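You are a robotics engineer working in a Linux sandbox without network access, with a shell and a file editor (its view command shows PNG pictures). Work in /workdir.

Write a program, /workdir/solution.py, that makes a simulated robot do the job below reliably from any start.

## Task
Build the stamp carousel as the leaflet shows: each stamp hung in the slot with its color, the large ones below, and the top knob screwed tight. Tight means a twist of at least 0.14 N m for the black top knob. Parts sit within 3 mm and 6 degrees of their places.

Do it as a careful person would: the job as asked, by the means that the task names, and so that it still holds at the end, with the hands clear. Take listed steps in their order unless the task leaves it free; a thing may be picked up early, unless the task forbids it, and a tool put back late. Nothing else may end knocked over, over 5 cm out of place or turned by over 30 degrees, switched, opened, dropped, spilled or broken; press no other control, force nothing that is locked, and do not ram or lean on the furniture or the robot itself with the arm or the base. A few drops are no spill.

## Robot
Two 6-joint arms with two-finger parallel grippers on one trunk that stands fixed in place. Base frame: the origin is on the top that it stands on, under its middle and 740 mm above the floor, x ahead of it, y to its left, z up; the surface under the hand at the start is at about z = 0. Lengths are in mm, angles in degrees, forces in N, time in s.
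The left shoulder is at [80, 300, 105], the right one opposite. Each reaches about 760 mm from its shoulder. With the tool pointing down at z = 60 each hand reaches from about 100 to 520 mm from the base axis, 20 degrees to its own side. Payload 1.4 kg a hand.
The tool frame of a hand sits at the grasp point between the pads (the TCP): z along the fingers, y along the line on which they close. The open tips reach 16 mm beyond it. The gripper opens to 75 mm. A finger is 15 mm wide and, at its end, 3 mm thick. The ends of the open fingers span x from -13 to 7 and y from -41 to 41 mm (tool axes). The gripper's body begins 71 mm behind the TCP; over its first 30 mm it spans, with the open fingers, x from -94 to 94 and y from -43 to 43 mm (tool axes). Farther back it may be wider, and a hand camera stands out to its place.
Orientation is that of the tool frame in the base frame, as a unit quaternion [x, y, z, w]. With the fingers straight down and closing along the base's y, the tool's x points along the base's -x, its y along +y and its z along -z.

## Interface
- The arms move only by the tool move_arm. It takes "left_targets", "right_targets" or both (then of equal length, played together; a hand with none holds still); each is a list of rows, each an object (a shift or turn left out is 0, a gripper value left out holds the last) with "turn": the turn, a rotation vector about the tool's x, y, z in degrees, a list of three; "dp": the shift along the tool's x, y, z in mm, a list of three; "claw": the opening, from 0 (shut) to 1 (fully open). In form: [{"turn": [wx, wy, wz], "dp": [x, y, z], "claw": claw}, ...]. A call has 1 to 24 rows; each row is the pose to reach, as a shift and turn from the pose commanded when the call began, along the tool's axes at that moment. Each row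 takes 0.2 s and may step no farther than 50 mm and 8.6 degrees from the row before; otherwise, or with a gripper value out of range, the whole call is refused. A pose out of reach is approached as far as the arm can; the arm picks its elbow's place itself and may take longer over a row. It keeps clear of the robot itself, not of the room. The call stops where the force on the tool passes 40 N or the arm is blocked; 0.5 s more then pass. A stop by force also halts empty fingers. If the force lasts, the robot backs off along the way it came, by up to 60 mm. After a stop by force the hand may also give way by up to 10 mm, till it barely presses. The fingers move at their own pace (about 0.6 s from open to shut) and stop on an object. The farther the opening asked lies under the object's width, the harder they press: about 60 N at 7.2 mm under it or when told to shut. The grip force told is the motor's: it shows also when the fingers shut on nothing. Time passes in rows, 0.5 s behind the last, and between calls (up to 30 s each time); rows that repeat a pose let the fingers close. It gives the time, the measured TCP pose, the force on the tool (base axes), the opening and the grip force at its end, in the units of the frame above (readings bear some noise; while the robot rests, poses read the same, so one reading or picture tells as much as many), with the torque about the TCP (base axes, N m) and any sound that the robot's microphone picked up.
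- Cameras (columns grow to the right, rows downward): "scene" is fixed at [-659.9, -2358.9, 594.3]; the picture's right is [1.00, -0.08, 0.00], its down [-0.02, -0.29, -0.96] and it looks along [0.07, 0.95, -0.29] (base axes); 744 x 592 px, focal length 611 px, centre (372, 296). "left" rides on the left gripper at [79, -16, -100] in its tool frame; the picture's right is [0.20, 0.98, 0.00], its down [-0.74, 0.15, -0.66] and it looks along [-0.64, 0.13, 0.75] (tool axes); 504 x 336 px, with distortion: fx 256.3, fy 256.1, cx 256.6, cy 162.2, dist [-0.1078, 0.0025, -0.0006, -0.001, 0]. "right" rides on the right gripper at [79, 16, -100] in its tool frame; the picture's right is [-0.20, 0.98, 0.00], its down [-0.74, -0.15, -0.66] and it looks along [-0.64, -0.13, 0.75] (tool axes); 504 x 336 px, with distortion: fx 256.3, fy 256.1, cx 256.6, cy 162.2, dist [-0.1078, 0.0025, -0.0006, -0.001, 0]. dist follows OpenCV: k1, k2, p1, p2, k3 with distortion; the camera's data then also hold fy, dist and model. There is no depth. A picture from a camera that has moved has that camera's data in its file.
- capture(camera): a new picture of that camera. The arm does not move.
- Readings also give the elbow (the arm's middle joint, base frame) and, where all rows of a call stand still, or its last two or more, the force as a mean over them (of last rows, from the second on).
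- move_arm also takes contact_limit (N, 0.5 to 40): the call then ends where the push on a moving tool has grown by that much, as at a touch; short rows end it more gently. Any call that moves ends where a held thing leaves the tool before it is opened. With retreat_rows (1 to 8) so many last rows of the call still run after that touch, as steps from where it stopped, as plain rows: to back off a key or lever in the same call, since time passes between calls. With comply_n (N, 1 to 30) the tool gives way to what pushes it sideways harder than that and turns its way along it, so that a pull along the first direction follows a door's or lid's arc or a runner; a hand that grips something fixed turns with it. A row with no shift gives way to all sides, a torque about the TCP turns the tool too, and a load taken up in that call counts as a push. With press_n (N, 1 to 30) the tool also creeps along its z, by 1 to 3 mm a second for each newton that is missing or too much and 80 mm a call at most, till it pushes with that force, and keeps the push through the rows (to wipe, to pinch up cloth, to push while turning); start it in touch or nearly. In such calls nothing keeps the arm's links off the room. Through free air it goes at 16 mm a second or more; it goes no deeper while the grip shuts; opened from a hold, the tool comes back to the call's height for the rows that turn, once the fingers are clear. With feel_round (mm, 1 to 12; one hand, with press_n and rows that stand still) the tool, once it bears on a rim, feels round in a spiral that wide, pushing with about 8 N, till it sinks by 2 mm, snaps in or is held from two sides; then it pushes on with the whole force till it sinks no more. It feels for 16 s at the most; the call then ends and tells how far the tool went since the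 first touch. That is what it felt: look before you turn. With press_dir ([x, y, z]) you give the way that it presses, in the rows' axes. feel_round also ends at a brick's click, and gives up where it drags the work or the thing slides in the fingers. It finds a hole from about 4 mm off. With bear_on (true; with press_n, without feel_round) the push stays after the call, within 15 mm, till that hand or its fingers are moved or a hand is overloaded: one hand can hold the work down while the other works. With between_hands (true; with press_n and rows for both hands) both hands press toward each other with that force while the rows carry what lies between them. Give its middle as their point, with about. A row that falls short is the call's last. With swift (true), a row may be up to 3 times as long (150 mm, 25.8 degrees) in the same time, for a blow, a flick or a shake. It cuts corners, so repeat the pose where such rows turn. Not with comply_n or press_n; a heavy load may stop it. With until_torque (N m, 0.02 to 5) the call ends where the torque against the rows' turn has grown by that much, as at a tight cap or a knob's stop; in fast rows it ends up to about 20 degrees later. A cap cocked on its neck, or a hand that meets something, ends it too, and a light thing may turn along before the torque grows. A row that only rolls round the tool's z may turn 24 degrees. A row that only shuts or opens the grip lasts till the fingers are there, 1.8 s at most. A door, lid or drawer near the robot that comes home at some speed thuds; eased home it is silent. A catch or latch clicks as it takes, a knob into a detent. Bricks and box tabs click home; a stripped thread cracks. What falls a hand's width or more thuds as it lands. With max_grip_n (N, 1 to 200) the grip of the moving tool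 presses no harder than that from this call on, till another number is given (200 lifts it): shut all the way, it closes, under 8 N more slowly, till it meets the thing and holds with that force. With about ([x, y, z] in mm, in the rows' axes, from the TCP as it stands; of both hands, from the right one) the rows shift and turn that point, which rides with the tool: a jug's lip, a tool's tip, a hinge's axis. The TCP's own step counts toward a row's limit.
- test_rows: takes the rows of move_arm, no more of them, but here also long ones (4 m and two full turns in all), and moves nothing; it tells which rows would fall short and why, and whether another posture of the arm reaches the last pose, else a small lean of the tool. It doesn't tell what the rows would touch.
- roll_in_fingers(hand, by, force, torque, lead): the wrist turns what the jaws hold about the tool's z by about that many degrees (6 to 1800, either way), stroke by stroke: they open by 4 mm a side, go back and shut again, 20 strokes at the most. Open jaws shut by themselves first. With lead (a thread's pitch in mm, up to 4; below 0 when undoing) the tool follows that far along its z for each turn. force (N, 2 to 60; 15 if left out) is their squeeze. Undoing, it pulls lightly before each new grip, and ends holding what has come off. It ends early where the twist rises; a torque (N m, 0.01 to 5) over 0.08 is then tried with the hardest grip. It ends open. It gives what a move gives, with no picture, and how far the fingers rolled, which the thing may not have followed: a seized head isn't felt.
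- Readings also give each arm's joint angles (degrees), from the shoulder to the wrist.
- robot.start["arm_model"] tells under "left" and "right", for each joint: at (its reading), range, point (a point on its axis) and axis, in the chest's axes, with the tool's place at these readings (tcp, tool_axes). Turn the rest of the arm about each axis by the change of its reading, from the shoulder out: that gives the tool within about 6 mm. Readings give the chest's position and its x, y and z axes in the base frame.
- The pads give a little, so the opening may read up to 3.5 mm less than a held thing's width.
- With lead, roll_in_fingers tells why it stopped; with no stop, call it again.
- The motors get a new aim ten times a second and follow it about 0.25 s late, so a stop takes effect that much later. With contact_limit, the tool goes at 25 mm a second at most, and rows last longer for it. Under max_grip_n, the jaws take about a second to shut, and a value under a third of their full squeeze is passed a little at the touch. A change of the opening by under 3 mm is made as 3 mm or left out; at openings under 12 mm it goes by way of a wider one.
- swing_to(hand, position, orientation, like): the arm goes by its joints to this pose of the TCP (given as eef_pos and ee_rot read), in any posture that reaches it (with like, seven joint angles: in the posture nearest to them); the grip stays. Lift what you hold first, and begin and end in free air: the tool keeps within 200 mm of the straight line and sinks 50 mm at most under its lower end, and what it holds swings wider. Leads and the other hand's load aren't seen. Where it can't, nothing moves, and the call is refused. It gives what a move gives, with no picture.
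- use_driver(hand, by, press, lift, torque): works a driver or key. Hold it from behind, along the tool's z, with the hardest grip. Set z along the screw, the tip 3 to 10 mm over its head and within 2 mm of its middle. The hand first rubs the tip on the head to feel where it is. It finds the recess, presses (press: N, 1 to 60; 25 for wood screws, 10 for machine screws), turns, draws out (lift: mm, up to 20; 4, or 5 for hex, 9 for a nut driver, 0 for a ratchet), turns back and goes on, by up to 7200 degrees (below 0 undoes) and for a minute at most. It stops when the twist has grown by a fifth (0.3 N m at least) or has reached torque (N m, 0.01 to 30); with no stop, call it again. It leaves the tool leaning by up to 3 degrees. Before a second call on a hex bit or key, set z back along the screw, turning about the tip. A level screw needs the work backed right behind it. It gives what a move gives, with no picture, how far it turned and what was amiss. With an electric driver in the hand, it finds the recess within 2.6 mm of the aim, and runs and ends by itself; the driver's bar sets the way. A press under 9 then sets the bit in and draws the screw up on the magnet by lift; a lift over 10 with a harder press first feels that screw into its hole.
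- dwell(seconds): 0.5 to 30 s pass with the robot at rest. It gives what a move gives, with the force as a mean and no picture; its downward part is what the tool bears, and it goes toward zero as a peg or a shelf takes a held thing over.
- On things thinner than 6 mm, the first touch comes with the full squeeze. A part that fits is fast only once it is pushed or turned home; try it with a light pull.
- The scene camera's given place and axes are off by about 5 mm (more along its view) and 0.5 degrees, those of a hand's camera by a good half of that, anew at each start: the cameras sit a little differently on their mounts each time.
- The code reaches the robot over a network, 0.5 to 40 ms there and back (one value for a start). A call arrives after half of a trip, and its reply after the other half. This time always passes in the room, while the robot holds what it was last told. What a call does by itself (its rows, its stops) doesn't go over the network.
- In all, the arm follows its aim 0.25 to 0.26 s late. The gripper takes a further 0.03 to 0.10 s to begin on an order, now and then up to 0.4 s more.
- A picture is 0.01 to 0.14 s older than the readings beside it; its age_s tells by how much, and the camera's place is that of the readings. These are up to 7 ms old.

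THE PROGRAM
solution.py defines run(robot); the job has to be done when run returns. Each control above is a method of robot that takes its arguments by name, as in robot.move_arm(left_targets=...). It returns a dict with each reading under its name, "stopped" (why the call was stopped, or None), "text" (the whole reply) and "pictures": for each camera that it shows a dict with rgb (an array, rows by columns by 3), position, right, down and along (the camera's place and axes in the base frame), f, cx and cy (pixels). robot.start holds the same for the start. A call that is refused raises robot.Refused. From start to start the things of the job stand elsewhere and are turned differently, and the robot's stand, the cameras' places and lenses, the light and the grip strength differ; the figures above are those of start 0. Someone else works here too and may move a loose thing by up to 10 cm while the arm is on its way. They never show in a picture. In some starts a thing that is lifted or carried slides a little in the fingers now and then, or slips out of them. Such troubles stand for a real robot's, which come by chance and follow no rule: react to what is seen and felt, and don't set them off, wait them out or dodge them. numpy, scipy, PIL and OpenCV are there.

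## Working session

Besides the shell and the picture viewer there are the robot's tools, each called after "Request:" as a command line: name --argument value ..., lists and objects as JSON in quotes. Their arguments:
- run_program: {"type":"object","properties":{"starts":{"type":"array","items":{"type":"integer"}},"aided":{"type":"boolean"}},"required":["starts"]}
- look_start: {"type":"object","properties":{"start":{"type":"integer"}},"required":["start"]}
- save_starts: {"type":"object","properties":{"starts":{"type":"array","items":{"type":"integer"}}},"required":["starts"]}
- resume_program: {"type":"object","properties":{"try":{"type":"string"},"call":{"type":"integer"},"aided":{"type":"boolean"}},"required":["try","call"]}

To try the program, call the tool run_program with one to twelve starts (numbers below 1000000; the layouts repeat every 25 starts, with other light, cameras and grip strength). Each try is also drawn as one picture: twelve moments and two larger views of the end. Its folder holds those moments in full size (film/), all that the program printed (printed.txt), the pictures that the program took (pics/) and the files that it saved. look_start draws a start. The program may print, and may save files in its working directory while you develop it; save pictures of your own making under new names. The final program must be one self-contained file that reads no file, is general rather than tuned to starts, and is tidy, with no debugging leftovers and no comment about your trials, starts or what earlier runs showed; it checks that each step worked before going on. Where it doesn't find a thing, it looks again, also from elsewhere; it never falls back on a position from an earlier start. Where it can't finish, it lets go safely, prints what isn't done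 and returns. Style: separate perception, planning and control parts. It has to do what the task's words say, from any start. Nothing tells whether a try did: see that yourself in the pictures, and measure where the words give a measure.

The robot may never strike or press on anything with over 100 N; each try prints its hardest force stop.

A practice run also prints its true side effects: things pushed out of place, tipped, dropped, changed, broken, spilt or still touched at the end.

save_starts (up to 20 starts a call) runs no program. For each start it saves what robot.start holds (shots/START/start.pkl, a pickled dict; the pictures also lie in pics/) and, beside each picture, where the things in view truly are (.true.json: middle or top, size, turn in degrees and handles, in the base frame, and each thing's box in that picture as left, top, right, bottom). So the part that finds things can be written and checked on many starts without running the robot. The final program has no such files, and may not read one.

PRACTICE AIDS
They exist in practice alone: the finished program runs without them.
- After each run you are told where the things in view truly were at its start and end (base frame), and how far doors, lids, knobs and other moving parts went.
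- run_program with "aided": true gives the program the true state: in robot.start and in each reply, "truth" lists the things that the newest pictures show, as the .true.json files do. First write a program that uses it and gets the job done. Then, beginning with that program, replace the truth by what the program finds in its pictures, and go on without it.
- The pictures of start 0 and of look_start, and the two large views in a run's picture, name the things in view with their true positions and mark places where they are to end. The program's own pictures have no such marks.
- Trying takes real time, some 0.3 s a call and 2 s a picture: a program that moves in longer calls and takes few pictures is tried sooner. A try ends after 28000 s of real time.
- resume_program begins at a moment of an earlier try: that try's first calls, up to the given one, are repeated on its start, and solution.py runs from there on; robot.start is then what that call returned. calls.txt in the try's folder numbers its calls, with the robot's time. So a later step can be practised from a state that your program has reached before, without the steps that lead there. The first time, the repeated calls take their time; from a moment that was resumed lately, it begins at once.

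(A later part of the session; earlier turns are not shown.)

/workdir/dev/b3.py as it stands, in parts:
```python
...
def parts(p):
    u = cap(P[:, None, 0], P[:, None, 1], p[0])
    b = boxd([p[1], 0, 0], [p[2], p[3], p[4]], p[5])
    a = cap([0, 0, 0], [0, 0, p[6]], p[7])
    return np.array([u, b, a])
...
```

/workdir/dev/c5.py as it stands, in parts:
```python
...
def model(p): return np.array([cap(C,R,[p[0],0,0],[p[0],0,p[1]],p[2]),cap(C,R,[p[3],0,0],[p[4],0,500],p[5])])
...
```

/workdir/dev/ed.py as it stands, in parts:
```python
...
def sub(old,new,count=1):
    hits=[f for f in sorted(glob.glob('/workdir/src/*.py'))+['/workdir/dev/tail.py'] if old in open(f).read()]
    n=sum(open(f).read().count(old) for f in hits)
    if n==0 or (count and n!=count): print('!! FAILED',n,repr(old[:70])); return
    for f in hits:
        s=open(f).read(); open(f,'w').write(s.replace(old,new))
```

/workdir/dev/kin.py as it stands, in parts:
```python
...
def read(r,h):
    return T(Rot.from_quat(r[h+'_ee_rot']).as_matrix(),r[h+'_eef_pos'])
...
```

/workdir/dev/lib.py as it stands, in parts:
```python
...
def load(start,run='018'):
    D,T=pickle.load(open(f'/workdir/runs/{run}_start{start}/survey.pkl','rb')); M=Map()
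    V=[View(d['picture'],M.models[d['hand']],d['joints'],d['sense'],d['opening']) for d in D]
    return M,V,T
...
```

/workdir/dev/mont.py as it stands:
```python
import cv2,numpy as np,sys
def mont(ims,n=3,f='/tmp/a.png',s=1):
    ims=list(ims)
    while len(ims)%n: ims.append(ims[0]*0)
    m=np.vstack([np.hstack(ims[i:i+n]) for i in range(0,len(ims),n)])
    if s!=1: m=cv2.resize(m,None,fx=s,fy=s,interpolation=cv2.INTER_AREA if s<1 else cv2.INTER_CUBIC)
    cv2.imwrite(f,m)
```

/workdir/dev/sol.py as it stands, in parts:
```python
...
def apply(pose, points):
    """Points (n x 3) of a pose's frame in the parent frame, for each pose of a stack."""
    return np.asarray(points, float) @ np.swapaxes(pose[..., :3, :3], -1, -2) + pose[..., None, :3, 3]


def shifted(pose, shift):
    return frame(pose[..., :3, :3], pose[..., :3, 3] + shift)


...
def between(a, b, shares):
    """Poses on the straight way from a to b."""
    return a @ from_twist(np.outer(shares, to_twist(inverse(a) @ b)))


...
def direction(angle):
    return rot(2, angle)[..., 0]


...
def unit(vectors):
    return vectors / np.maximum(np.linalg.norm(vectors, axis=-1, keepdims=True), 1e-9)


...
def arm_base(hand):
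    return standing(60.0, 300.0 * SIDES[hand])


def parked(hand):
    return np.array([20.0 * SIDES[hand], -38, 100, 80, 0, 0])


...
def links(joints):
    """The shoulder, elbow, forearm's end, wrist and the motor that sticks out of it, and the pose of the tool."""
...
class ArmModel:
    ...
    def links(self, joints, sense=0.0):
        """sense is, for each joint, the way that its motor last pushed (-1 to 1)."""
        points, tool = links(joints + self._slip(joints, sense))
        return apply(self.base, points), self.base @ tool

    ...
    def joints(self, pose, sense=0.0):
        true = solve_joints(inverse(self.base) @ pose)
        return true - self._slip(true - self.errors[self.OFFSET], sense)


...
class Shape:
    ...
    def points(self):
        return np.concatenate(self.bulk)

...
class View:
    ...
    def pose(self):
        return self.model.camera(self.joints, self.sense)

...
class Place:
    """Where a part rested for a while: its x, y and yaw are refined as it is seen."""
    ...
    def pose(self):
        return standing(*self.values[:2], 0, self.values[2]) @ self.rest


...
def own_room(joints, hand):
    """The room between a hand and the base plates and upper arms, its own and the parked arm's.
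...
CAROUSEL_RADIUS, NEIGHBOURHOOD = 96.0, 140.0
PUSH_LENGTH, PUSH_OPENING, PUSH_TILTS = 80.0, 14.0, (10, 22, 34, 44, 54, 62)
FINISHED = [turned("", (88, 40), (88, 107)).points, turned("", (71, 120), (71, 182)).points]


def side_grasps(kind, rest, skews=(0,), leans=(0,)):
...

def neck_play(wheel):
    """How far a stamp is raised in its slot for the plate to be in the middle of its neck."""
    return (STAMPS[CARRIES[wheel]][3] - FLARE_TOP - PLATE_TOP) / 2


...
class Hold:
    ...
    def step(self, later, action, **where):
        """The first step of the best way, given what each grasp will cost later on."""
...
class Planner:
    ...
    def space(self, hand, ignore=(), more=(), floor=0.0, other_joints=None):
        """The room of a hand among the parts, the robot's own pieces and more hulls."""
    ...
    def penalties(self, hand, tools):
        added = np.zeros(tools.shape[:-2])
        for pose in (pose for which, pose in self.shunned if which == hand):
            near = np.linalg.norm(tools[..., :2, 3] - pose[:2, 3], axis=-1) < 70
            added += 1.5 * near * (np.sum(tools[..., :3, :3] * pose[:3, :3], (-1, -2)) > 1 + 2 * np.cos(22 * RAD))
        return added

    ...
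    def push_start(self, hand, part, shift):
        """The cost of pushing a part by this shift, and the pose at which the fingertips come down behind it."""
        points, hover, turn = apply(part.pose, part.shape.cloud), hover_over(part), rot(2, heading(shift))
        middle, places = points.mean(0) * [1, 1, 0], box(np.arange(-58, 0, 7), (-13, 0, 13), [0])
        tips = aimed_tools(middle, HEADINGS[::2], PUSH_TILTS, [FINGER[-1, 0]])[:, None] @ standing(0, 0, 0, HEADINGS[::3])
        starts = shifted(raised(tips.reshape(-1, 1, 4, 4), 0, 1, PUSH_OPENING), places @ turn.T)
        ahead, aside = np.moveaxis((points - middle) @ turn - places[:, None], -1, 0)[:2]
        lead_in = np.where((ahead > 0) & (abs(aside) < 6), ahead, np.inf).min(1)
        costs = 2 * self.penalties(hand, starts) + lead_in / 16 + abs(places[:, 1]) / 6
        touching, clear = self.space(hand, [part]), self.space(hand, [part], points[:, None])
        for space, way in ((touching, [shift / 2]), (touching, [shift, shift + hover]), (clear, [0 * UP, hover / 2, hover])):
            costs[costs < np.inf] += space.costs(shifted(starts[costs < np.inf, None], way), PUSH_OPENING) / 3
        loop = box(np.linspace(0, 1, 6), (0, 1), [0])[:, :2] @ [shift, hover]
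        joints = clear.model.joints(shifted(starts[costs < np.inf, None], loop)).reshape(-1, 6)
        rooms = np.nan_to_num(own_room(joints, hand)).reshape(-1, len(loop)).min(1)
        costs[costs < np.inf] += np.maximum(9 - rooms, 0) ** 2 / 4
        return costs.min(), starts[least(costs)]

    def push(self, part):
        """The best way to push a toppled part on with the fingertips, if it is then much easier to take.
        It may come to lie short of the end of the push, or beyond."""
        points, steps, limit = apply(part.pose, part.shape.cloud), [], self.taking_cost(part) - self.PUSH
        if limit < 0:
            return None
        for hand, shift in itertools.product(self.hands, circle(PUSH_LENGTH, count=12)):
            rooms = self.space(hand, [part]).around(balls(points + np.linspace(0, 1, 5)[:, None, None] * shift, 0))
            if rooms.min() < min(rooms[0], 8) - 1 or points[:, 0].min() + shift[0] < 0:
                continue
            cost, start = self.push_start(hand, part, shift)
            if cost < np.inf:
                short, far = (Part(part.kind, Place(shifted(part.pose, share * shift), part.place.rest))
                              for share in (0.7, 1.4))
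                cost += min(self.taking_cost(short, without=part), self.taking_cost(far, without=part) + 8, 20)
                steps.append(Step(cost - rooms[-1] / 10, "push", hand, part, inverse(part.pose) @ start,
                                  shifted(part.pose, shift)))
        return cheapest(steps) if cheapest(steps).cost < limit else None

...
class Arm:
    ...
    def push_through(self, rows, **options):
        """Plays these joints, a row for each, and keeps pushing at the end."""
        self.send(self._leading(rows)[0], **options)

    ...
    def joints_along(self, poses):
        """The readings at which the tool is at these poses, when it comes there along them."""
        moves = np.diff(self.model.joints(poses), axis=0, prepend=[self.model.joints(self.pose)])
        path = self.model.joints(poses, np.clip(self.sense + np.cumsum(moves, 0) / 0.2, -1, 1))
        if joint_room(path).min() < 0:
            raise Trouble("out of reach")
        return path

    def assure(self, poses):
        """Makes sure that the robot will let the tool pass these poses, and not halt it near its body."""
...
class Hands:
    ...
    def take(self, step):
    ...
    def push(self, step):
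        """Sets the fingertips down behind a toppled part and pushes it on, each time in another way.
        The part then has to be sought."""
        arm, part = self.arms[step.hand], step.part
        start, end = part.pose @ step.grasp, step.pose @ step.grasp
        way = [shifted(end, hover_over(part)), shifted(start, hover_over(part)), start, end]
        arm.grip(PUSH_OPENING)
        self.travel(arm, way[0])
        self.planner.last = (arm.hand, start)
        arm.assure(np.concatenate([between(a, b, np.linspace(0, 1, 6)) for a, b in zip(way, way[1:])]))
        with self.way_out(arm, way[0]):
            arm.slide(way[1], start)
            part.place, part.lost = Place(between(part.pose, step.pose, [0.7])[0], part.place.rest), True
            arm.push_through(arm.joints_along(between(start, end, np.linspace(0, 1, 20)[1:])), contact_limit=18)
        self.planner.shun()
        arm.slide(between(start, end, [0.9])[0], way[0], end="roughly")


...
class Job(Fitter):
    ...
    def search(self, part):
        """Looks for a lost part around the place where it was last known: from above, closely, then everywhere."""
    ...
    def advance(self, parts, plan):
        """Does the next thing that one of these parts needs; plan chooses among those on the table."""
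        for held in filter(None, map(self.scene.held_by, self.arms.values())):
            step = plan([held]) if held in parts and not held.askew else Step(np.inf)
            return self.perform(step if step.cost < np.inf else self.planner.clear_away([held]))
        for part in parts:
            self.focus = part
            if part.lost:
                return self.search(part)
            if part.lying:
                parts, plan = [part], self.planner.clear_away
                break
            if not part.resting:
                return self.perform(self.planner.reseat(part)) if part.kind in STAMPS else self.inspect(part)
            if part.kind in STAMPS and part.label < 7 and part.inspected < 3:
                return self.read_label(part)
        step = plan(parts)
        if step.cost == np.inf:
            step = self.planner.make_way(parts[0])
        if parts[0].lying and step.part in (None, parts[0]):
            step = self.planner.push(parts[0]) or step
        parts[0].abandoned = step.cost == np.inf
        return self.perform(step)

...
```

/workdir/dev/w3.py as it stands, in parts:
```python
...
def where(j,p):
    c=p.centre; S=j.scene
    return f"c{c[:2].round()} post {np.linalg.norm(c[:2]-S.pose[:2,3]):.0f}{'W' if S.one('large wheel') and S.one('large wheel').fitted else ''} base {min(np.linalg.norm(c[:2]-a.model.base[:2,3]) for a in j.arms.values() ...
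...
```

View /workdir/runs/078_start832/film.png

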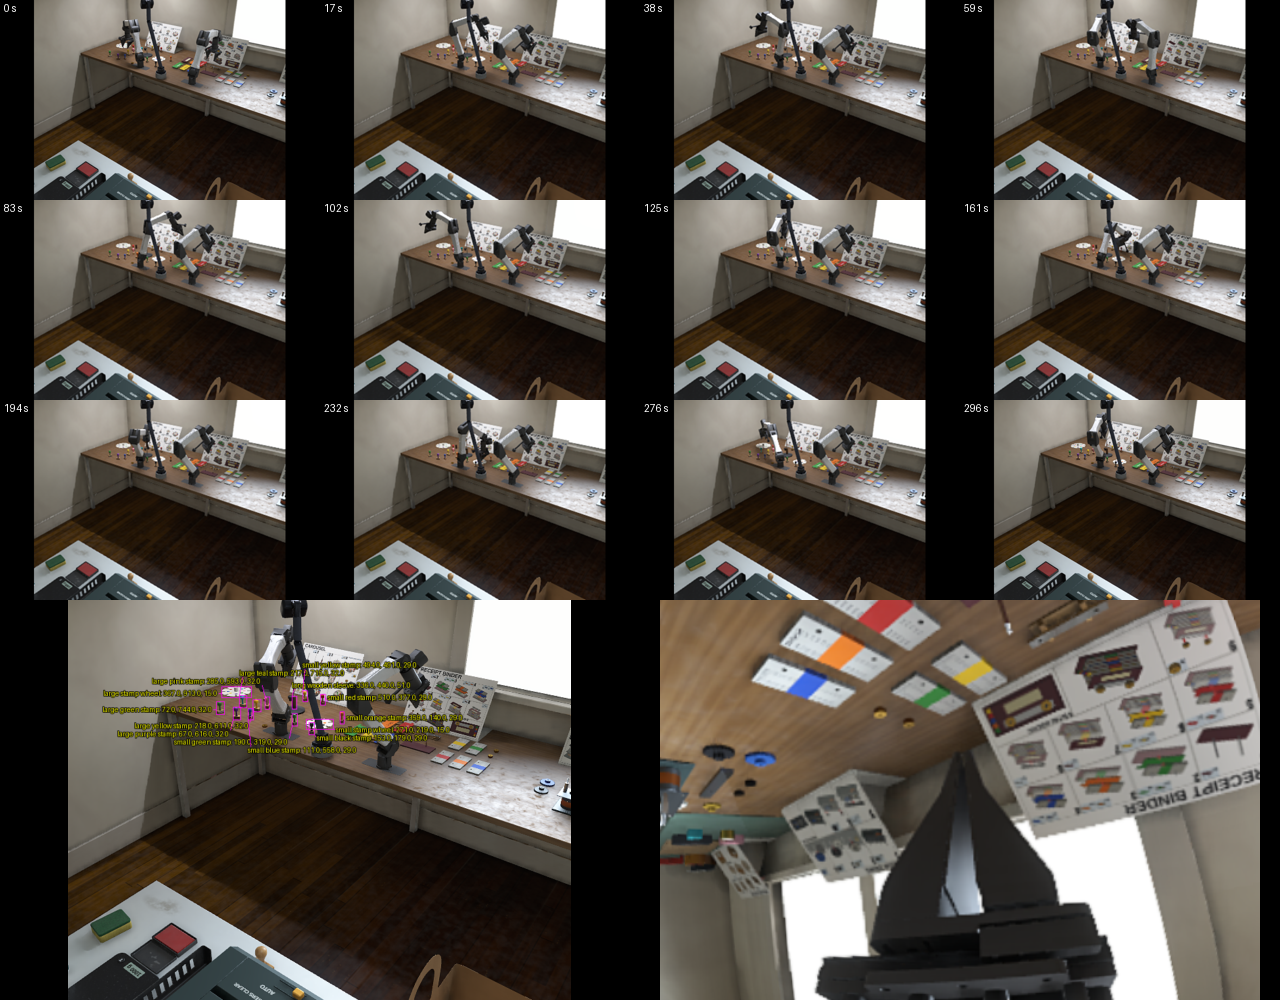

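```bash
cd /workdir/dev && cat > far2.py <<'E'
import glob,re,json,numpy as np
np.set_printoptions(precision=0,suppress=True,linewidth=170)
B=np.array([[60,300],[60,-300]])
d=lambda p:np.linalg.norm(B-np.array(p[:2]),axis=1).min()
rows=[];runs=0
for f in sorted(glob.glob('/workdir/runs/0[3-9]*_start*/trace.txt')):
    L=open(f).read().splitlines()
    if not any('SURVEY' in l for l in L): continue
    runs+=1
    last={}
    for l in L:
        m=re.search(r'TAKE \w+ (.*?) cost .*\[ *([-\d.]+) +([-\d.]+) +([-\d.]+) *\]',l)
        if m: last[m[1]]=np.array([float(m[2]),float(m[3])])
        m=re.search(r'refind (.*?) \(.*?\) True \[ *([-\d.]+) +([-\d.]+) *\] (\S+) label \S+ lean (\d+)',l)
        if m and m[1] in last and np.hypot(float(m[2]),float(m[3]))>12 and int(m[5])<20:
            s=np.array([float(m[2]),float(m[3])]); p=last.pop(m[1])
            prev=[x for x in L[:L.index(l)] if 'TAKE' in x or 'width' in x][-1]
            if 'width' in prev: continue
            rows.append((f.split('/')[-2],m[1],p,s,np.hypot(*s),d(p),d(p+s)))
print(runs,len(rows))
from collections import Counter
print(Counter(' '.join(r[1].split()[::2]) if 'stamp' in r[1] else r[1] for r in rows))
print('len',np.percentile([r[4] for r in rows],[0,10,50,90,100]))
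for r in sorted(rows,key=lambda r:-r[6])[:14]: print(r[0],r[1],r[2],r[3],round(r[5]),round(r[6]))
print()
for r in sorted(rows,key=lambda r:r[6])[:8]: print(r[0],r[1],r[2],r[3],round(r[5]),round(r[6]))
E
python3 far2.py; ls ../shots | head -40 | tr '\n' ' '; ls ../shots/1 ../shots/1/pics
```

```text
119 19
Counter({'knob': 5, 'small wheel': 5, 'large wheel': 4, 'collar': 3, 'short sleeve': 1, 'large stamp': 1})
len [37. 57. 76. 90. 97.]
078_start832 large wheel [391. 868.] [-41.  48.] 658 681
058_start617 short sleeve [458.  20.] [ 34. -14.] 487 523
077_start816 small wheel [ 413. -190.] [ 65. -69.] 370 420
077_start811 knob [ 477. -276.] [-14.  85.] 418 417
046_start228 large wheel [439. 374.] [12. 68.] 386 416
055_start423 small wheel [ 444. -254.] [-20.  56.] 387 379
046_start247 small wheel [364. -16.] [-7. 87.] 416 376
078_start828 large yellow stamp [226.  -4.] [79. 20.] 339 375
042_start220 knob [ 286. -137.] [68. 50.] 278 363
075_start715 small wheel [ 445. -126.] [-76.  -8.] 422 351
053_start414 large wheel [392. 292.] [ 2. 65.] 332 339
078_start822 collar [261. -41.] [-92.  29.] 328 308
077_start819 collar [238. 107.] [50. -0.] 263 299
078_start820 large wheel [411. 221.] [-63.   6.] 360 297

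034_start205 knob [ 206. -370.] [-40.  80.] 162 106
058_start622 knob [128. 425.] [50. 72.] 142 229
058_start615 collar [243. 313.] [44. 42.] 183 234
042_start223 knob [212.  87.] [56. 56.] 262 261
062_start638 small wheel [ 407. -250.] [-69. -25.] 351 279
078_start820 large wheel [411. 221.] [-63.   6.] 360 297
077_start819 collar [238. 107.] [50. -0.] 263 299
078_start822 collar [261. -41.] [-92.  29.] 328 308
0 1 10 11 12 13 14 15 16 17 18 19 2 20 21 22 23 24 25 26 3 31 32 4 5 6 7 8 9 ../shots/1:
pics
start.pkl

../shots/1/pics:
000_left.json
000_left.png
000_left.true.json
000_right.json
000_right.png
000_right.true.json
000_scene.json
000_scene.png
000_scene.true.json
```

```bash
cd /workdir/dev && cat > far3.py <<'E'
import glob,re,json,numpy as np
np.set_printoptions(precision=0,suppress=True,linewidth=170)
B=np.array([[60,300],[60,-300]])
d=lambda p:np.linalg.norm(B-np.array(p[:2]),axis=1).min()
seen={}
for f in sorted(glob.glob('/workdir/runs/0[5-9]*_start*/trace.txt')):
    s=int(f.split('/')[-2].split('start')[1])
    for l in open(f):
        if 'SURVEY' in l:
            P={m[0].strip():np.array([float(m[1]),float(m[2])]) for m in re.findall(r'([a-z ]+)\[ *([-\d.]+) +([-\d.]+) *\]',l.split('SURVEY')[1])}
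            seen.setdefault(s%25,[]).append((s,P)); break
for k in sorted(seen):
    out=[]
    for s,P in seen[k][-1:]:
        far=sorted(P,key=lambda n:-d(P[n]))[:3]; near=sorted(P,key=lambda n:d(P[n]))[:2]
        print(k,len(seen[k]),'foot',P['foot'],'|',', '.join(f'{n} {d(P[n]):.0f}' for n in far),'|',', '.join(f'{n} {d(P[n]):.0f}' for n in near),'|',[round(d(P[n])) for n in ('large wheel','small wheel','collar','knob') if n in P])
E
python3 far3.py
```

```text
0 3 foot [ 337. -158.] | large wheel 441, short sleeve 438, small blue stamp 413 | small yellow stamp 143, large blue stamp 175 | [441, 374, 285, 268]
1 2 foot [336. 137.] | small yellow stamp 493, short sleeve 441, long sleeve 440 | large red stamp 132, large orange stamp 146 | [341, 394, 430, 244]
2 2 foot [ 333. -162.] | long sleeve 462, large wheel 417, small red stamp 417 | knob 124, large green stamp 147 | [417, 399, 193, 124]
3 2 foot [341. 132.] | small wheel 446, long sleeve 440, small yellow stamp 409 | large red stamp 121, large orange stamp 136 | [382, 446, 205, 173]
4 2 foot [ 327. -164.] | collar 458, large wheel 444, large yellow stamp 415 | large orange stamp 100, small green stamp 123 | [444, 357, 458, 260]
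5 2 foot [323. -10.] | small blue stamp 467, collar 439, foot 391 | large pink stamp 77, small red stamp 161 | [370, 347, 439, 161]
6 2 foot [339. -18.] | small orange stamp 490, short sleeve 462, large wheel 407 | small green stamp 75, large pink stamp 138 | [407, 390, 233, 276]
7 3 foot [322. 443.] | large wheel 659, short sleeve 524, large red stamp 471 | small green stamp 120, collar 126 | [659, 258, 126, 454]
8 2 foot [344. 239.] | small wheel 522, large yellow stamp 518, large pink stamp 479 | large green stamp 143, large teal stamp 172 | [388, 522, 257, 428]
9 2 foot [331. 141.] | small yellow stamp 472, long sleeve 464, small wheel 438 | large pink stamp 110, large orange stamp 114 | [375, 438, 308, 239]
10 3 foot [334. 133.] | short sleeve 427, small wheel 407, large wheel 400 | large purple stamp 136, large orange stamp 150 | [400, 407, 263, 169]
11 3 foot [ 335. -163.] | long sleeve 443, large wheel 440, knob 419 | small red stamp 75, small black stamp 134 | [440, 393, 414, 419]
12 4 foot [322. 143.] | large orange stamp 462, long sleeve 450, small wheel 395 | large purple stamp 92, small yellow stamp 126 | [294, 395, 235, 381]
13 4 foot [341.  34.] | long sleeve 521, short sleeve 472, large teal stamp 424 | large blue stamp 115, small green stamp 164 | [413, 351, 339, 217]
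14 4 foot [331.  35.] | small blue stamp 532, knob 474, large orange stamp 420 | large green stamp 86, small green stamp 90 | [332, 342, 260, 474]
15 6 foot [334. 138.] | large orange stamp 453, short sleeve 443, small red stamp 442 | small black stamp 168, small green stamp 174 | [374, 422, 184, 274]
16 4 foot [328.  42.] | short sleeve 495, small green stamp 491, long sleeve 391 | large yellow stamp 146, large pink stamp 156 | [340, 370, 169, 229]
17 3 foot [334. -58.] | short sleeve 523, long sleeve 473, large green stamp 447 | small green stamp 109, large red stamp 114 | [353, 364, 287, 203]
18 4 foot [330.  38.] | long sleeve 511, small black stamp 480, large purple stamp 425 | small green stamp 92, small orange stamp 131 | [386, 356, 200, 282]
19 4 foot [355. -60.] | small blue stamp 500, long sleeve 472, small red stamp 469 | large orange stamp 166, large pink stamp 175 | [405, 378, 263, 278]
20 5 foot [323.  35.] | long sleeve 487, short sleeve 467, small green stamp 460 | large red stamp 77, small black stamp 133 | [360, 378, 415, 279]
21 4 foot [ 336. -162.] | small wheel 484, large red stamp 468, large wheel 454 | large blue stamp 148, small green stamp 148 | [454, 484, 255, 201]
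22 4 foot [342. 233.] | long sleeve 506, small orange stamp 450, small yellow stamp 445 | small green stamp 126, knob 143 | [435, 417, 328, 143]
23 3 foot [335. -12.] | small red stamp 508, small blue stamp 461, large yellow stamp 444 | large red stamp 127, small yellow stamp 158 | [404, 387, 170, 264]
24 3 foot [328. 339.] | large purple stamp 595, small wheel 437, large orange stamp 424 | knob 143, small green stamp 172 | [415, 437, 265, 143]
```

```bash
cd /workdir && grep -n -B3 -A1 "too near" runs/078_start822/trace.txt | cut -c1-170 | head -120; for r in runs/07[3-8]_*; do c=$(grep -c "too near" $r/printed.txt); [ $c -gt 0 ] && echo $r $c; done
```

```text
86-[248 p78 534s]   close look [ 37.6 443.8  51.7]
87-[252 p79 540s]   refind large teal stamp (125, 0.7) True [ 3.9 -1.6] 3 label 10.5 lean 0 0
88-[252 p79 540s]   seen sup 0.92 n 167 x10 [-1.1 -3.1 -0.5  0.   0.  -1.5] label 6.1
89:[254 p79 545s]   TROUBLE the hand would come too near the robot's body
90-[254 p79 545s] TAKE left large pink stamp cost 0.6 tilt 25 way 0 ang 0.0 [251.9 521.3   0. ]
--
119-[297 p89 624s]   hung True blue sup 0.83 n 206 x1 [-0.9  1.3  0.3 -0.4  0.2  0.6] TRUE yaw 0 out -1.4
120-[297 p89 624s] TAKE left large orange stamp cost 2.2 tilt 25 way 0 ang 0.0 [ 37.4 443.8   0. ]
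121-[297 p89 624s]   close look [ 37.4 443.8  51.7]
122:[305 p90 641s]   TROUBLE the hand would come too near the robot's body
123-[305 p90 641s] TAKE left large green stamp cost 2.3 tilt 12 way 0 ang 0.0 [304.8 352.4   0. ]
--
246-[483 p131 984s]   hung True pink sup 0.82 n 212 x1 [ 0.9  0.9  0.2 -0.4 -0.1  0.1] TRUE yaw 0 out -0.6
247-[483 p131 984s] TAKE left large orange stamp cost 3.4 tilt 12 way 0 ang 0.0 [ 37.6 443.7   0. ]
248-[487 p132 994s]   seen sup 0.83 n 134 x10 [ 1.1 -1.7 -0.5  0.   0.  -3.9] label 7.9
249:[489 p132 995s]   TROUBLE the hand would come too near the robot's body
250-[489 p132 995s] TAKE left large orange stamp cost 4.5 tilt 25 way 0 ang 0.0 [ 37.6 443.7   0. ]
251-[489 p132 995s]   close look [ 37.6 443.7  51.7]
252:[495 p133 1006s]   TROUBLE the hand would come too near the robot's body
253-[495 p133 1006s] TAKE left large orange stamp cost 4.5 tilt 40 way 2 ang 0.0 [ 37.7 443.8   0. ]
254-[499 p134 1013s]   seen sup 0.62 n 105 x10 [-4.8 -3.4 -1.7  0.   0.  -0.7] label 7.9
255:[501 p134 1014s]   TROUBLE the hand would come too near the robot's body
256-[501 p134 1014s] TAKE left large orange stamp cost 5.0 tilt 12 way 0 ang 0.0 [ 37.7 443.8   0. ]
257-[505 p135 1023s]   seen sup 0.81 n 135 x10 [ 1.7 -0.6 -0.4  0.   0.  -3.2] label 9.1
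258:[507 p135 1025s]   TROUBLE the hand would come too near the robot's body
259-[507 p135 1025s] TAKE left large orange stamp cost 6.0 tilt 40 way 2 ang 0.0 [ 37.7 443.8   0. ]
260-[511 p136 1034s]   seen sup 0.61 n 109 x10 [-4.9 -3.6 -1.6  0.   0.  -1.6] label 9.1
261:[513 p136 1036s]   TROUBLE the hand would come too near the robot's body
262-[513 p136 1036s] TAKE left large orange stamp cost 7.2 tilt 25 way 0 ang 0.0 [ 37.7 443.8   0. ]
263-[513 p136 1036s]   close look [ 37.7 443.8  51.7]
264:[519 p137 1046s]   TROUBLE the hand would come too near the robot's body
265-[519 p137 1046s] TAKE left large orange stamp cost 7.3 tilt 46 way 0 ang 0.0 [ 37.7 443.9   0. ]
--
286-[553 p149 1135s]   seen sup 0.93 n 120 x10 [ 1.4 -2.7 -0.7  0.   0.  -1.2] label 5.0
287-[553 p149 1135s] TAKE left large orange stamp cost 8.0 tilt 12 way 2 ang 0.0 [ 35.3 441.9   0. ]
288-[557 p150 1143s]   seen sup 0.86 n 162 x10 [ 2.7 -1.8 -0.4  0.   0.   0.4] label 12.5
289:[559 p150 1146s]   TROUBLE the hand would come too near the robot's body
290-[559 p150 1146s] TAKE left large orange stamp cost 9.1 tilt -15 way 6 ang 0.0 [ 35.7 442.2   0. ]
--
431-[764 p199 1524s]   hung True yellow sup 0.82 n 167 x1 [ 1.1  0.8  0.5 -1.3 -0.3  1. ] TRUE yaw 6 out 126.6
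432-[764 p199 1524s] TAKE left small green stamp cost 2.8 tilt 33 way 0 ang 0.0 [164.4 371.    0. ]
433-[769 p200 1536s]   seen sup 0.80 n 160 x10 [ 1.2  2.3 -0.5  0.   0.  -0.1] label 10.5
434:[771 p200 1538s]   TROUBLE the hand would come too near the robot's body
435-[771 p200 1538s] TAKE left small orange stamp cost 2.9 tilt 40 way 0 ang 0.0 [508.4 274.1   0. ]
--
449-[795 p205 1588s]   hung True orange sup 0.86 n 154 x1 [-0.4  0.7  0.5 -0.9 -0.1 -0.9] TRUE yaw -1 out -1.0
450-[795 p205 1588s] TAKE left small green stamp cost 4.7 tilt 33 way 0 ang 0.0 [164.3 371.1   0. ]
451-[801 p206 1600s]   seen sup 0.78 n 148 x10 [-0.3  1.9 -0.4  0.   0.   0.7] label 12.3
452:[803 p206 1602s]   TROUBLE the hand would come too near the robot's body
453-[803 p206 1602s] TAKE left small green stamp cost 6.3 tilt 25 way 2 ang 0.0 [164.2 371.1   0. ]
454-[803 p206 1602s]   close look [164.2 371.1  45.7]
455-[807 p207 1611s]   seen sup 0.95 n 40 x10 [0.8 1.4 0.1 0.  0.  1.4] label 12.3
456:[815 p208 1624s]   TROUBLE the hand would come too near the robot's body
457-[815 p208 1624s] TAKE left small green stamp cost 6.2 tilt 12 way 0 ang 0.0 [163.9 371.1   0. ]
458-[819 p209 1633s]   seen sup 0.82 n 103 x10 [-0.5 -0.3  0.   0.   0.   0.9] label 17.4
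459:[821 p209 1634s]   TROUBLE the hand would come too near the robot's body
460-[821 p209 1634s] TAKE left small green stamp cost 7.7 tilt 12 way 0 ang 0.0 [163.8 371.2   0. ]
461-[825 p210 1640s]   seen sup 0.86 n 103 x10 [0.1 0.2 0.1 0.  0.  1.2] label 20.5
462:[827 p210 1641s]   TROUBLE the hand would come too near the robot's body
463-[827 p210 1641s] TAKE left small green stamp cost 7.7 tilt 25 way 2 ang 0.0 [163.8 371.1   0. ]
464-[827 p210 1641s]   close look [163.8 371.1  45.7]
465-[831 p211 1651s]   seen sup 1.00 n 25 x10 [ 2.4  1.2  0.7  0.   0.  -0.4] label 20.5
466:[839 p212 1664s]   TROUBLE the hand would come too near the robot's body
467-[839 p212 1664s] TAKE left small green stamp cost 8.1 tilt 0 way 4 ang 0.0 [163.8 371.1   0. ]
--
529-[936 p237 1862s]   threaded True sup 0.87 n 91 x1 [ -0.4  -1.  187.8]
530-[937 p237 1863s] TAKE left knob cost 5.7 tilt 0 way 0 ang 0.0 [127.9 424.9   0. ]
531-[941 p238 1872s]   seen sup 0.71 n 70 x1 [-0.   0.3 -1.   0.   0.  -0.8] label 0.0
532:[943 p238 1872s]   TROUBLE the hand would come too near the robot's body
533-[943 p238 1872s] TAKE left knob cost 6.9 tilt -15 way 0 ang 0.0 [127.9 424.9   0. ]
runs/073_start712 2
runs/073_start714 4
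runs/073_start717 2
runs/073_start722 8
runs/073_start723 5
runs/076_start803 1
runs/076_start805 2
runs/077_start810 1
runs/077_start811 2
runs/077_start814 3
runs/077_start817 2
runs/077_start818 1
runs/078_start822 16
runs/078_start823 5
runs/078_start825 1
runs/078_start826 2
runs/078_start828 2
runs/078_start830 2
```

```bash
cd /workdir/dev && ls; cat > own5.py <<'E'
from lib import *
rows=[]
for f in sorted(glob.glob('/workdir/runs/*/assure.pkl')):
    h=open(f,'rb')
    while True:
        try: ok,(hand,c0,C)=pickle.load(h)
        except EOFError: break
        r=own_room(C,hand); k=r.argmin()
        rows.append((ok,r.min(),f.split('/')[-2],hand,C[k],C))
ok=np.array([r[0] for r in rows]); room=np.array([r[1] for r in rows])
print(len(rows),(~ok).sum())
for lo,hi in zip([-99,0,2,4,5,6,7,8,9,10,12,15,20],[0,2,4,5,6,7,8,9,10,12,15,20,999]):
    m=(room>=lo)&(room<hi); print(lo,hi,m.sum(),(~ok[m]).sum())
for r in rows:
    if not r[0] and r[1]>8: print(r[2],r[3],round(r[1],1),r[4].round())
print('822')
for r in rows:
    if '822' in r[2] and r[1]<12: print(r[0],round(r[1],1),r[4].round())
E
python3 own5.py
```

```text
DROP.off
DROP.off2
EXP.oblique
EXP.stress
V5.pkl
__pycache__
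an7.py
an7b.py
an7c.py
assured.pkl
b1.py
b2.py
b3.py
b4.py
b5.py
body.pkl
body.py
body2.pkl
body3.py
c1.py
c2.py
c3.py
c4.py
c5.py
c6.py
c7.py
c8.py
c9.py
cal6.pkl
cal6b.pkl
cam.py
drops.py
drv.py
e3.py
e4.py
e5.py
ed.py
errfit.py
ex.py
f1.py
f2.py
far1.py
far2.py
far3.py
fing.pkl
fing.py
fing2.py
g1.py
g2.py
g3.py
g4.py
gn.py
h1.py
h10.py
h11.py
h2.py
h3.py
h4.py
h5.py
h6.py
h7.py
h8.py
h9.py
hard.pkl
hung.py
k1.py
k2.py
kin.py
lab1.py
lab2.py
lab3.py
lab4.py
lab5.py
lab6.py
lib.py
meas.py
mm.py
mont.py
n1.py
n2.py
p1.py
p2.py
p3.py
pv.py
q1.py
r1.py
r2.py
r3.py
r4.py
r5.py
r6.py
r7.py
r8.py
r9.py
rec.py
rl1.py
rp.py
rp2.py
rp3.py
rp4.py
rp5.py
rp6.py
s1.py
slips.py
sol.py
t1.py
t10.py
t11.py
t12.py
t13.py
t14.py
t15.py
t16.py
t17.py
t18.py
t19.py
t2.py
t20.py
t21.py
t22.py
t23.py
t3.py
t4.py
t5.py
t6.py
t7.py
t8.py
t9.py
tail.py
taps.py
tr.sh
v1.py
w1.py
w10.py
w11.py
w12.py
w2.py
w3.py
w4.py
w5.py
w6.py
w7.py
w8.py
w9.py
wf1.py
wf2.py
wheelfit.py
x1.py
y1.py
y2.py
y3.py
z1.py
z2.py
z3.py
z4.py
z5.py
1864 136
-99 0 14 12
0 2 9 6
2 4 41 29
4 5 26 16
5 6 53 43
6 7 27 10
7 8 16 2
8 9 28 7
9 10 22 7
10 12 35 4
12 15 36 0
15 20 89 0
20 999 1468 0
058_start622 left 10.4 [ 87. -46. 147.  60. -13. -29.]
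058_start622 left 9.3 [ 87. -46. 148.  60. -13. -28.]
058_start622 left 9.6 [ 88. -46. 147.  60. -13. -28.]
058_start622 left 9.4 [ 88. -46. 147.  60. -13. -28.]
058_start622 left 9.9 [ 24. -47. 149.  61. -16. -33.]
058_start622 left 9.3 [ 24. -47. 149.  61. -15. -31.]
058_start622 left 8.5 [ 25. -47. 149.  60. -12. -29.]
077_start810 left 9.9 [ 38. -45. 148.  58. -14. -29.]
077_start818 left 8.2 [-70.  53.  49.  50.  45.  49.]
078_start822 left 10.4 [ 86. -46. 147.  60. -14. -29.]
078_start822 left 10.5 [ 88. -46. 147.  60. -14. -29.]
078_start822 left 10.2 [ 88. -46. 147.  60. -13. -29.]
078_start822 left 9.7 [ 88. -46. 147.  60. -13. -28.]
078_start822 left 8.5 [ 24. -47. 149.  60. -15. -30.]
078_start822 left 9.0 [ 24. -47. 149.  60. -15. -30.]
078_start822 left 8.5 [ 50. -14. 142.  57.  -3.  30.]
078_start825 right 8.1 [-23. -43. 148.  55.  10.  24.]
078_start828 left 8.4 [-51. -49. 148.  64. -16. -31.]
822
False 10.4 [ 86. -46. 147.  60. -14. -29.]
False 10.5 [ 88. -46. 147.  60. -14. -29.]
False 2.2 [ 92. -30. 140.  65.   7.  36.]
False 10.2 [ 88. -46. 147.  60. -13. -29.]
False 1.0 [ 58. -44. 150.  72. -42. -77.]
False 2.2 [ 93. -30. 140.  65.   7.  36.]
False 1.3 [ 58. -45. 150.  72. -42. -76.]
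False 9.7 [ 88. -46. 147.  60. -13. -28.]
False 5.3 [ 96. -31. 140.  67. -13. -54.]
True 8.3 [114.  -8. 130.  74.   7. -34.]
True 11.2 [-42. -32. 143.  60.  20.  53.]
False 4.4 [ 14. -52. 151.  63. -25. -46.]
False 3.9 [ 13. -52. 151.  63. -26. -48.]
False 8.5 [ 24. -47. 149.  60. -15. -30.]
False 4.8 [ 30. -31. 142.  64.   7.  33.]
False 4.5 [ 31. -31. 142.  64.   6.  33.]
False 9.0 [ 24. -47. 149.  60. -15. -30.]
False 8.5 [ 50. -14. 142.  57.  -3.  30.]
True 10.2 [ 38.  -5. 135.  67. -12.  36.]
```

```bash
cd /workdir && cp -r src /tmp/src_078b && grep -n "class Part" -A75 src/e_map.py src/f_scene.py | cut -d- -f3- | head -120; cat dev/ed.py; grep -n "def refind" -A32 src/f_scene.py
```

```text
src/f_scene.py:7:class Part:
    """A part of the kit. label is the log odds that a stamp's label is on its -y side."""

    def __init__(self, kind, place):
        self.kind, self.shape, self.place = kind, SHAPES[kind], place
        self.color, self.dots, self.label = None, None, 0.0
        self.fitted, self.tight, self.lost, self.abandoned = kind == "foot", False, False, False
        self.inspected, self.reseated, self.taken = 0, 0, []

    def __str__(self):
        return self.kind.replace(" ", f" {self.color} ") if self.color else self.kind

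    @property
    def pose(self):
        return self.place.pose

    @property
    def centre(self):
        return apply(self.pose, [self.shape.middle * UP])[0]

    @property
    def hulls(self):
        pose = self.pose
        return [apply(pose, points) for points in self.shape.bulk]

    @property
    def resting(self):
        return isinstance(self.place, Place) and not self.lost

    @property
    def lying(self):
        return self.resting and lean_of(self.pose) > 45

    @property
    def askew(self):
        """Whether a held part is not square to the jaws. It is then only laid down again."""
        return abs(self.place.offset[1, 2]) > 0.15

    @property
    def reversed(self):
        """Whether a stamp was seen hanging with its label toward the post."""
        return self.label < -1.5

    def distance(self, points):
        """How far the points are beside the part, seen from above."""
        x, y, radius = column(np.concatenate(self.hulls))[:3]
        return np.linalg.norm(points[..., :2] - [x, y], axis=-1) - radius

    def may_show(self, views, point, tolerance):
        """Whether the pictures have a stamp's color at this point; other parts are not told by color."""
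        color = median_color([patch_color(view, point + circle(4, count=6)) for view in views])
        return not self.color or color_distances([color], [self.color])[0, 0] < tolerance

    def note_label(self, evidence):
        """Adds evidence, and turns the stamp's frame round if the label is on the other side.
        Poor pictures share their errors, so that many of them count for less than a clear one."""
        self.label = np.cbrt(self.label ** 3 + evidence ** 3)
        if self.label < 0:
            self.label, half_turn = -self.label, standing(0, 0, 0, 180)
            if isinstance(self.place, Place):
                self.place.rest = self.place.rest @ half_turn
            else:
                self.place.offset = self.place.offset @ half_turn


class Scene:
    """The parts that were found. Its pose is that of the post, on which the carousel is built."""

    TABLE = (-30, 620)

    def __init__(self):
        self.map, self.parts = Map(), []

    def all_of(self, kind):
        return [part for part in self.parts if part.kind == kind]

import glob
def sub(old,new,count=1):
    hits=[f for f in sorted(glob.glob('/workdir/src/*.py'))+['/workdir/dev/tail.py'] if old in open(f).read()]
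    n=sum(open(f).read().count(old) for f in hits)
    if n==0 or (count and n!=count): print('!! FAILED',n,repr(old[:70])); return
    for f in hits:
        s=open(f).read(); open(f,'w').write(s.replace(old,new))
246:    def refind(self, views, part, reach, least):
247-        """Looks for a part up to reach from where it was; tells whether it was found."""
248-        x, y = part.pose[:2, 3]
249-        if part.kind in WHEELS:
250-            grid = table_grid((x - reach - 110, x + reach + 110), (y - reach - 110, y + reach + 110), 5)
251-            fits = [(view, find_wheel(view, part.kind, grid)) for view in views]
252-            found = [(fit.support, Place(self.by_dots(view, part, view.pose @ fit.pose))) for view, fit in fits if fit]
253-        else:
254-            grid = table_grid((x - reach, x + reach), (y - reach, y + reach), 3)
255-            found = [one[:2] for rest in rests_of(part.kind)[::2]
256-                     for one in self.candidates(views, part.kind, grid, int(reach / 20) + 1, part, rest)]
257-        for score, place in sorted(found, key=lambda one: -one[0]):
258-            middle = apply(place.pose, [part.shape.middle * UP])[0]
259-            stray = lean_of(place.pose) > 45 and middle[1] < self.pose[1, 3] + OTHER_WORK
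260-            if score > least - 0.06 * bool(part.color) and part.may_show(views, middle, 0.4) and not stray:
261-                part.place, part.lost, part.label, part.inspected = place, False, 0.0, 0
262-                for view in views:
263-                    self.sight(view, part)
264-                self.map.adjust()
265-                return True
266-        return False
267-
268-    def check_yaw(self, view, stamp):
269-        """Turns a standing stamp on the map if a close picture shows its block clearly better that way."""
270-        view, pose = self.view_of(view, stamp), inverse(view.pose) @ stamp.pose
271-        fits = [fit_shape(view, stamp.shape, pose @ turn, (4, 4, 1.2, 0.6, 0.6, 8), (8, 5, 3, 2, 1.5))
272-                for turn in standing(0, 0, 0, [0, 20, -20, 40, -40, 60, -60, 80, -80])]
273-        best = max(fits, key=lambda fit: fit.support)
274-        if best.support > max(0.66, fits[0].support + 0.03) and gap(fits[0].pose, best.pose)[1] > 5:
275-            stamp.place = Place(view.pose @ best.pose)
276-            stamp.label *= gap(pose, best.pose)[1] < 40
277-
278-    def measure(self, view, part):
```

```bash
cd /workdir/dev && cat > e6.py <<'E'
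from ed import sub
sub('''PUSH_LENGTH, PUSH_OPENING, PUSH_TILTS = 80.0, 14.0, (10, 22, 34, 44, 54, 62)
''','''PUSH_LENGTH, PUSH_OPENING, PUSH_TILTS = 80.0, 14.0, (10, 22, 34, 44, 54, 62)
# How far under a wheel's plate the soft arm aims in order to drag the wheel along.
DRAG_DEPTH = 20.0
''')
sub('''def neck_play(wheel):''','''def push_places(part, points):
    """Where the fingertips may come down to move a part along x, and the cost of each place:
    behind the part's points, or on the front of a wheel's plate."""
    if part.kind in WHEELS:
        return box([part.shape.radius - SLOT_DEPTH - 8], [0], [PLATE_TOP - 2.5]), np.zeros(1)
    places = box(np.arange(-58, 0, 7), (-13, 0, 13), [0])
    ahead, aside = np.moveaxis(points - places[:, None], -1, 0)[:2]
    return places, np.where((ahead > 0) & (abs(aside) < 6), ahead, np.inf).min(1) / 16 + abs(places[:, 1]) / 6


def neck_play(wheel):''')
sub('''and the pose at which the fingertips come down behind it."""''','''and the pose at which the fingertips come down for it."""''')
sub('''        middle, places = points.mean(0) * [1, 1, 0], box(np.arange(-58, 0, 7), (-13, 0, 13), [0])
''','''        middle = points.mean(0) * [1, 1, 0]
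        places, costs = push_places(part, (points - middle) @ turn)
''')
sub('''        ahead, aside = np.moveaxis((points - middle) @ turn - places[:, None], -1, 0)[:2]
        lead_in = np.where((ahead > 0) & (abs(aside) < 6), ahead, np.inf).min(1)
        costs = 2 * self.penalties(hand, starts) + lead_in / 16 + abs(places[:, 1]) / 6
        touching, clear = self.space(hand, [part]), self.space(hand, [part], points[:, None])
''','''        costs = costs + 2 * self.penalties(hand, starts)
        touching, clear = self.space(hand, [part]), self.space(hand, [part], points[points[:, 2] > PLATE_TOP + 1, None])
''')
sub('''"""The best way to push a toppled part on with the fingertips, if it is then much easier to take.
        It may come''','''"""The best way to move a toppled part or a wheel on with the fingertips, if it is then much easier to take.
        It may come''')
sub('''        """Sets the fingertips down behind a toppled part and pushes it on, each time in another way.
        The part then has to be sought."""''','''        """Sets the fingertips down behind a toppled part or on a wheel and moves it on, each time in another way.
        The part then has to be sought."""''')
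sub('''            arm.push_through(arm.joints_along(between(start, end, np.linspace(0, 1, 20)[1:])), contact_limit=18)
''','''            stroke = shifted(between(start, end, np.linspace(0, 1, 20)), -DRAG_DEPTH * (part.kind in WHEELS) * UP)
            arm.push_through(arm.joints_along(stroke), contact_limit=18)
''')
sub('''        if parts[0].lying and step.part in (None, parts[0]):''','''        if (parts[0].lying or parts[0].kind in WHEELS) and step.part in (None, parts[0]):''')
E
python3 e6.py; cat > far4.py <<'E'
from lib import *
import time
job=pickle.load(open('/workdir/runs/078_start832/st/139.pkl','rb')); P=job.planner; sc=job.scene
w=sc.one('large wheel'); p0=w.pose.copy(); out=unit((p0-job.arms['left'].model.base)[:3,3]*[1,1,0])
for extra in (0,30,60,90):
    w.place=Place(shifted(p0,extra*out)); t=time.time()
    s=P.push(w)
    if s: 
        T=w.pose@s.grasp; print(extra,s.cost,(s.pose-w.pose)[:2,3],T[:3,3],'z',T[:3,2],'y',T[:3,1],job.arms['left'].model.joints(T).round(),time.time()-t)
    else: print(extra,None)
E
python3 far4.py
```

```text
0 -2.334844565469981 [-69.28 -40.  ] [299.37 876.4   23.39] z [ 0.12  0.68 -0.72] y [-0.92 -0.2  -0.35] [ 68.  54.  57.  23.  -8. -40.] 1.0495884418487549
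30 -1.9003307218002239 [-40.   -69.28] [329.32 884.08  23.95] z [ 0.35  0.6  -0.72] y [-0.74 -0.29 -0.6 ] [ 70.  59.  48.  26.   8. -54.] 0.8634471893310547
60 5.773242082148057 [-69.28 -40.  ] [319.85 929.37  22.24] z [ 0.44  0.76 -0.47] y [-0.64 -0.1  -0.76] [ 73.  60.  61.  -5.  13. -55.] 0.7056825160980225
90 6.998015674239012 [-40.   -69.28] [353.43 935.73  22.24] z [ 0.44  0.76 -0.47] y [-0.64 -0.1  -0.76] [ 70.  65.  51.  -0.  10. -56.] 0.5900800228118896
```

```bash
cd /workdir/dev && cat > own6.py <<'E'
from lib import *
rows=[]
def terms(joints,hand):
    spheres = np.array([(-56, 0, -59, 67), (82, -18.5 * SIDES[hand], -120, 19), (-4.5, 52, -61, 20), (-4.5, -52, -61, 20),(1, 41, -5, 13.5), (1, -41, -5, 13.5)])
    points, tools = links(joints)
    centres = apply(tools, spheres[:, :3])
    other = OTHER[hand]
    plate, across, room = box([2], (-71, 71), [46]), (arm_base(other) - arm_base(hand))[:3, 3], []
    for start, end, radius in ((*plate, 37.5), (points[:, None, 0], points[:, None, 1], 46),(*plate + across, 47), (*links(parked(other))[0][:2] + across, 52)):
        share = np.clip(np.sum((centres - start) * (end - start), -1) / np.sum((end - start) ** 2, -1), 0, 1)
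        room.append(np.linalg.norm(centres - start - share[..., None] * (end - start), axis=-1) - spheres[:, 3] - radius)
    return np.array(room).min(1), (np.sum(points[:, 3] * direction(joints[:, 0]), -1) - 30).min()
seen=set()
for f in sorted(glob.glob('/workdir/runs/*/assure.pkl')):
    h=open(f,'rb')
    while True:
        try: ok,(hand,c0,C)=pickle.load(h)
        except EOFError: break
        R,w=terms(C,hand)
        if min(7+R.min()/2,w)<14: rows.append((ok,hand,C,R,w,f.split('/')[-2]))
pickle.dump(rows,open('own6.pkl','wb'))
from collections import defaultdict
G=defaultdict(list)
for ok,hand,C,R,w,run in rows:
    k=np.unravel_index(R.argmin(),R.shape) if 7+R.min()/2<w else 'wrist'
    G[str(tuple(int(x) for x in k)) if k!='wrist' else k].append((min(7+R.min()/2,w),ok))
for k,v in G.items():
    print(k,'ok',np.sort([round(a,1) for a,o in v if o])[:40],'\n   bad',np.sort([round(a,1) for a,o in v if not o]))
E
python3 own6.py
```

```text
(2, 4) ok [ 5.6  5.9  6.   6.4 10.4] 
   bad [3.  6.7]
(3, 0) ok [-1.4  0.6  3.7  3.9  4.1  4.2 12.9 13.5] 
   bad [2.6 8.2]
(2, 5) ok [ 3.   4.3  5.1 10.4] 
   bad []
(1, 2) ok [ 3.8  4.3  5.2  6.8  7.1  7.2  7.5  7.6  8.   8.1  8.2  8.6  9.   9.2 10.2 10.2 10.7 11.4 11.9 13.4 13.5] 
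   bad [1.  1.3 1.8 3.9 4.3 4.3 4.4 4.7 4.8 5.3 5.3 5.5 5.6 5.7 5.7 5.7 5.7 5.7 5.7 5.7 5.7 5.7 5.8 5.9 5.9 6.  6.2 6.2 8.4 9.9]
(1, 1) ok [ 6.1  6.3  6.8  6.9  7.4  7.5  7.5  8.2  8.3  8.5  8.7  8.8  9.   9.1  9.2  9.3  9.3 10.2 10.3 10.7 10.8 11.5 11.6 12.  12.5 12.6 12.7 12.8 12.8 12.9 13.1 13.1 13.2
 13.2 13.4 13.6 13.7 13.9] 
   bad [ 2.8  3.   3.3  3.3  3.3  3.3  3.3  3.3  3.3  3.3  4.2  4.2  4.2  4.3  4.4  4.4  4.5  4.6  4.6  4.8  5.1  5.3  5.3  5.3  5.3  5.3  5.3  5.3  5.3  5.3  5.3  5.3  5.4
  5.4  5.4  5.4  5.4  5.4  5.4  5.4  5.5  5.5  5.8  5.8  6.4  6.5  6.7  6.9  7.1  7.1  8.1  8.5  8.5  8.5  9.   9.3  9.3  9.4  9.6  9.7  9.9 10.2 10.4 10.4 10.5]
(2, 0) ok [-2.6  2.3  2.6  3.2  3.2  4.2  4.8  4.9  5.   5.   5.1  5.5  5.6  6.7  9.4  9.7  9.9] 
   bad [1.6 1.9]
(1, 3) ok [ 3.1  3.3  3.4  5.   5.3  6.   6.4  6.4  6.6  7.   8.3  8.8  8.9  9.7 10.3 10.6 11.5 11.8 11.9 13.8 13.9 14. ] 
   bad [3.  3.1 3.2 3.2 4.5 6.6 6.7 6.7]
(1, 4) ok [ 0.3  5.9  6.9  6.9  7.   8.9  9.   9.   9.1 10.6 10.8] 
   bad [3.5 3.5 3.5 3.5 3.5]
(0, 5) ok [ 6.2  6.7  7.1  7.7  9.6 10.2 10.7 11.  11.2 13. ] 
   bad [2.1 2.2 2.2 2.4 2.4 2.6 2.7 5.5]
(0, 4) ok [ 1.1  6.5  8.1  8.2  8.3  8.3  8.4  9.4  9.4 10.  10.3 10.5 10.6 11.  11.2] 
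   bad [5.3]
(1, 5) ok [4.  7.4 7.6 7.6] 
   bad [-0.9 -0.9 -0.9 -0.9 -0.9 -0.9 -0.9 -0.9 -0.9 -0.8 -0.8 -0.8  1.4]
(2, 1) ok [ 9.2 11.2] 
   bad []
(0, 3) ok [4.8] 
   bad []
```

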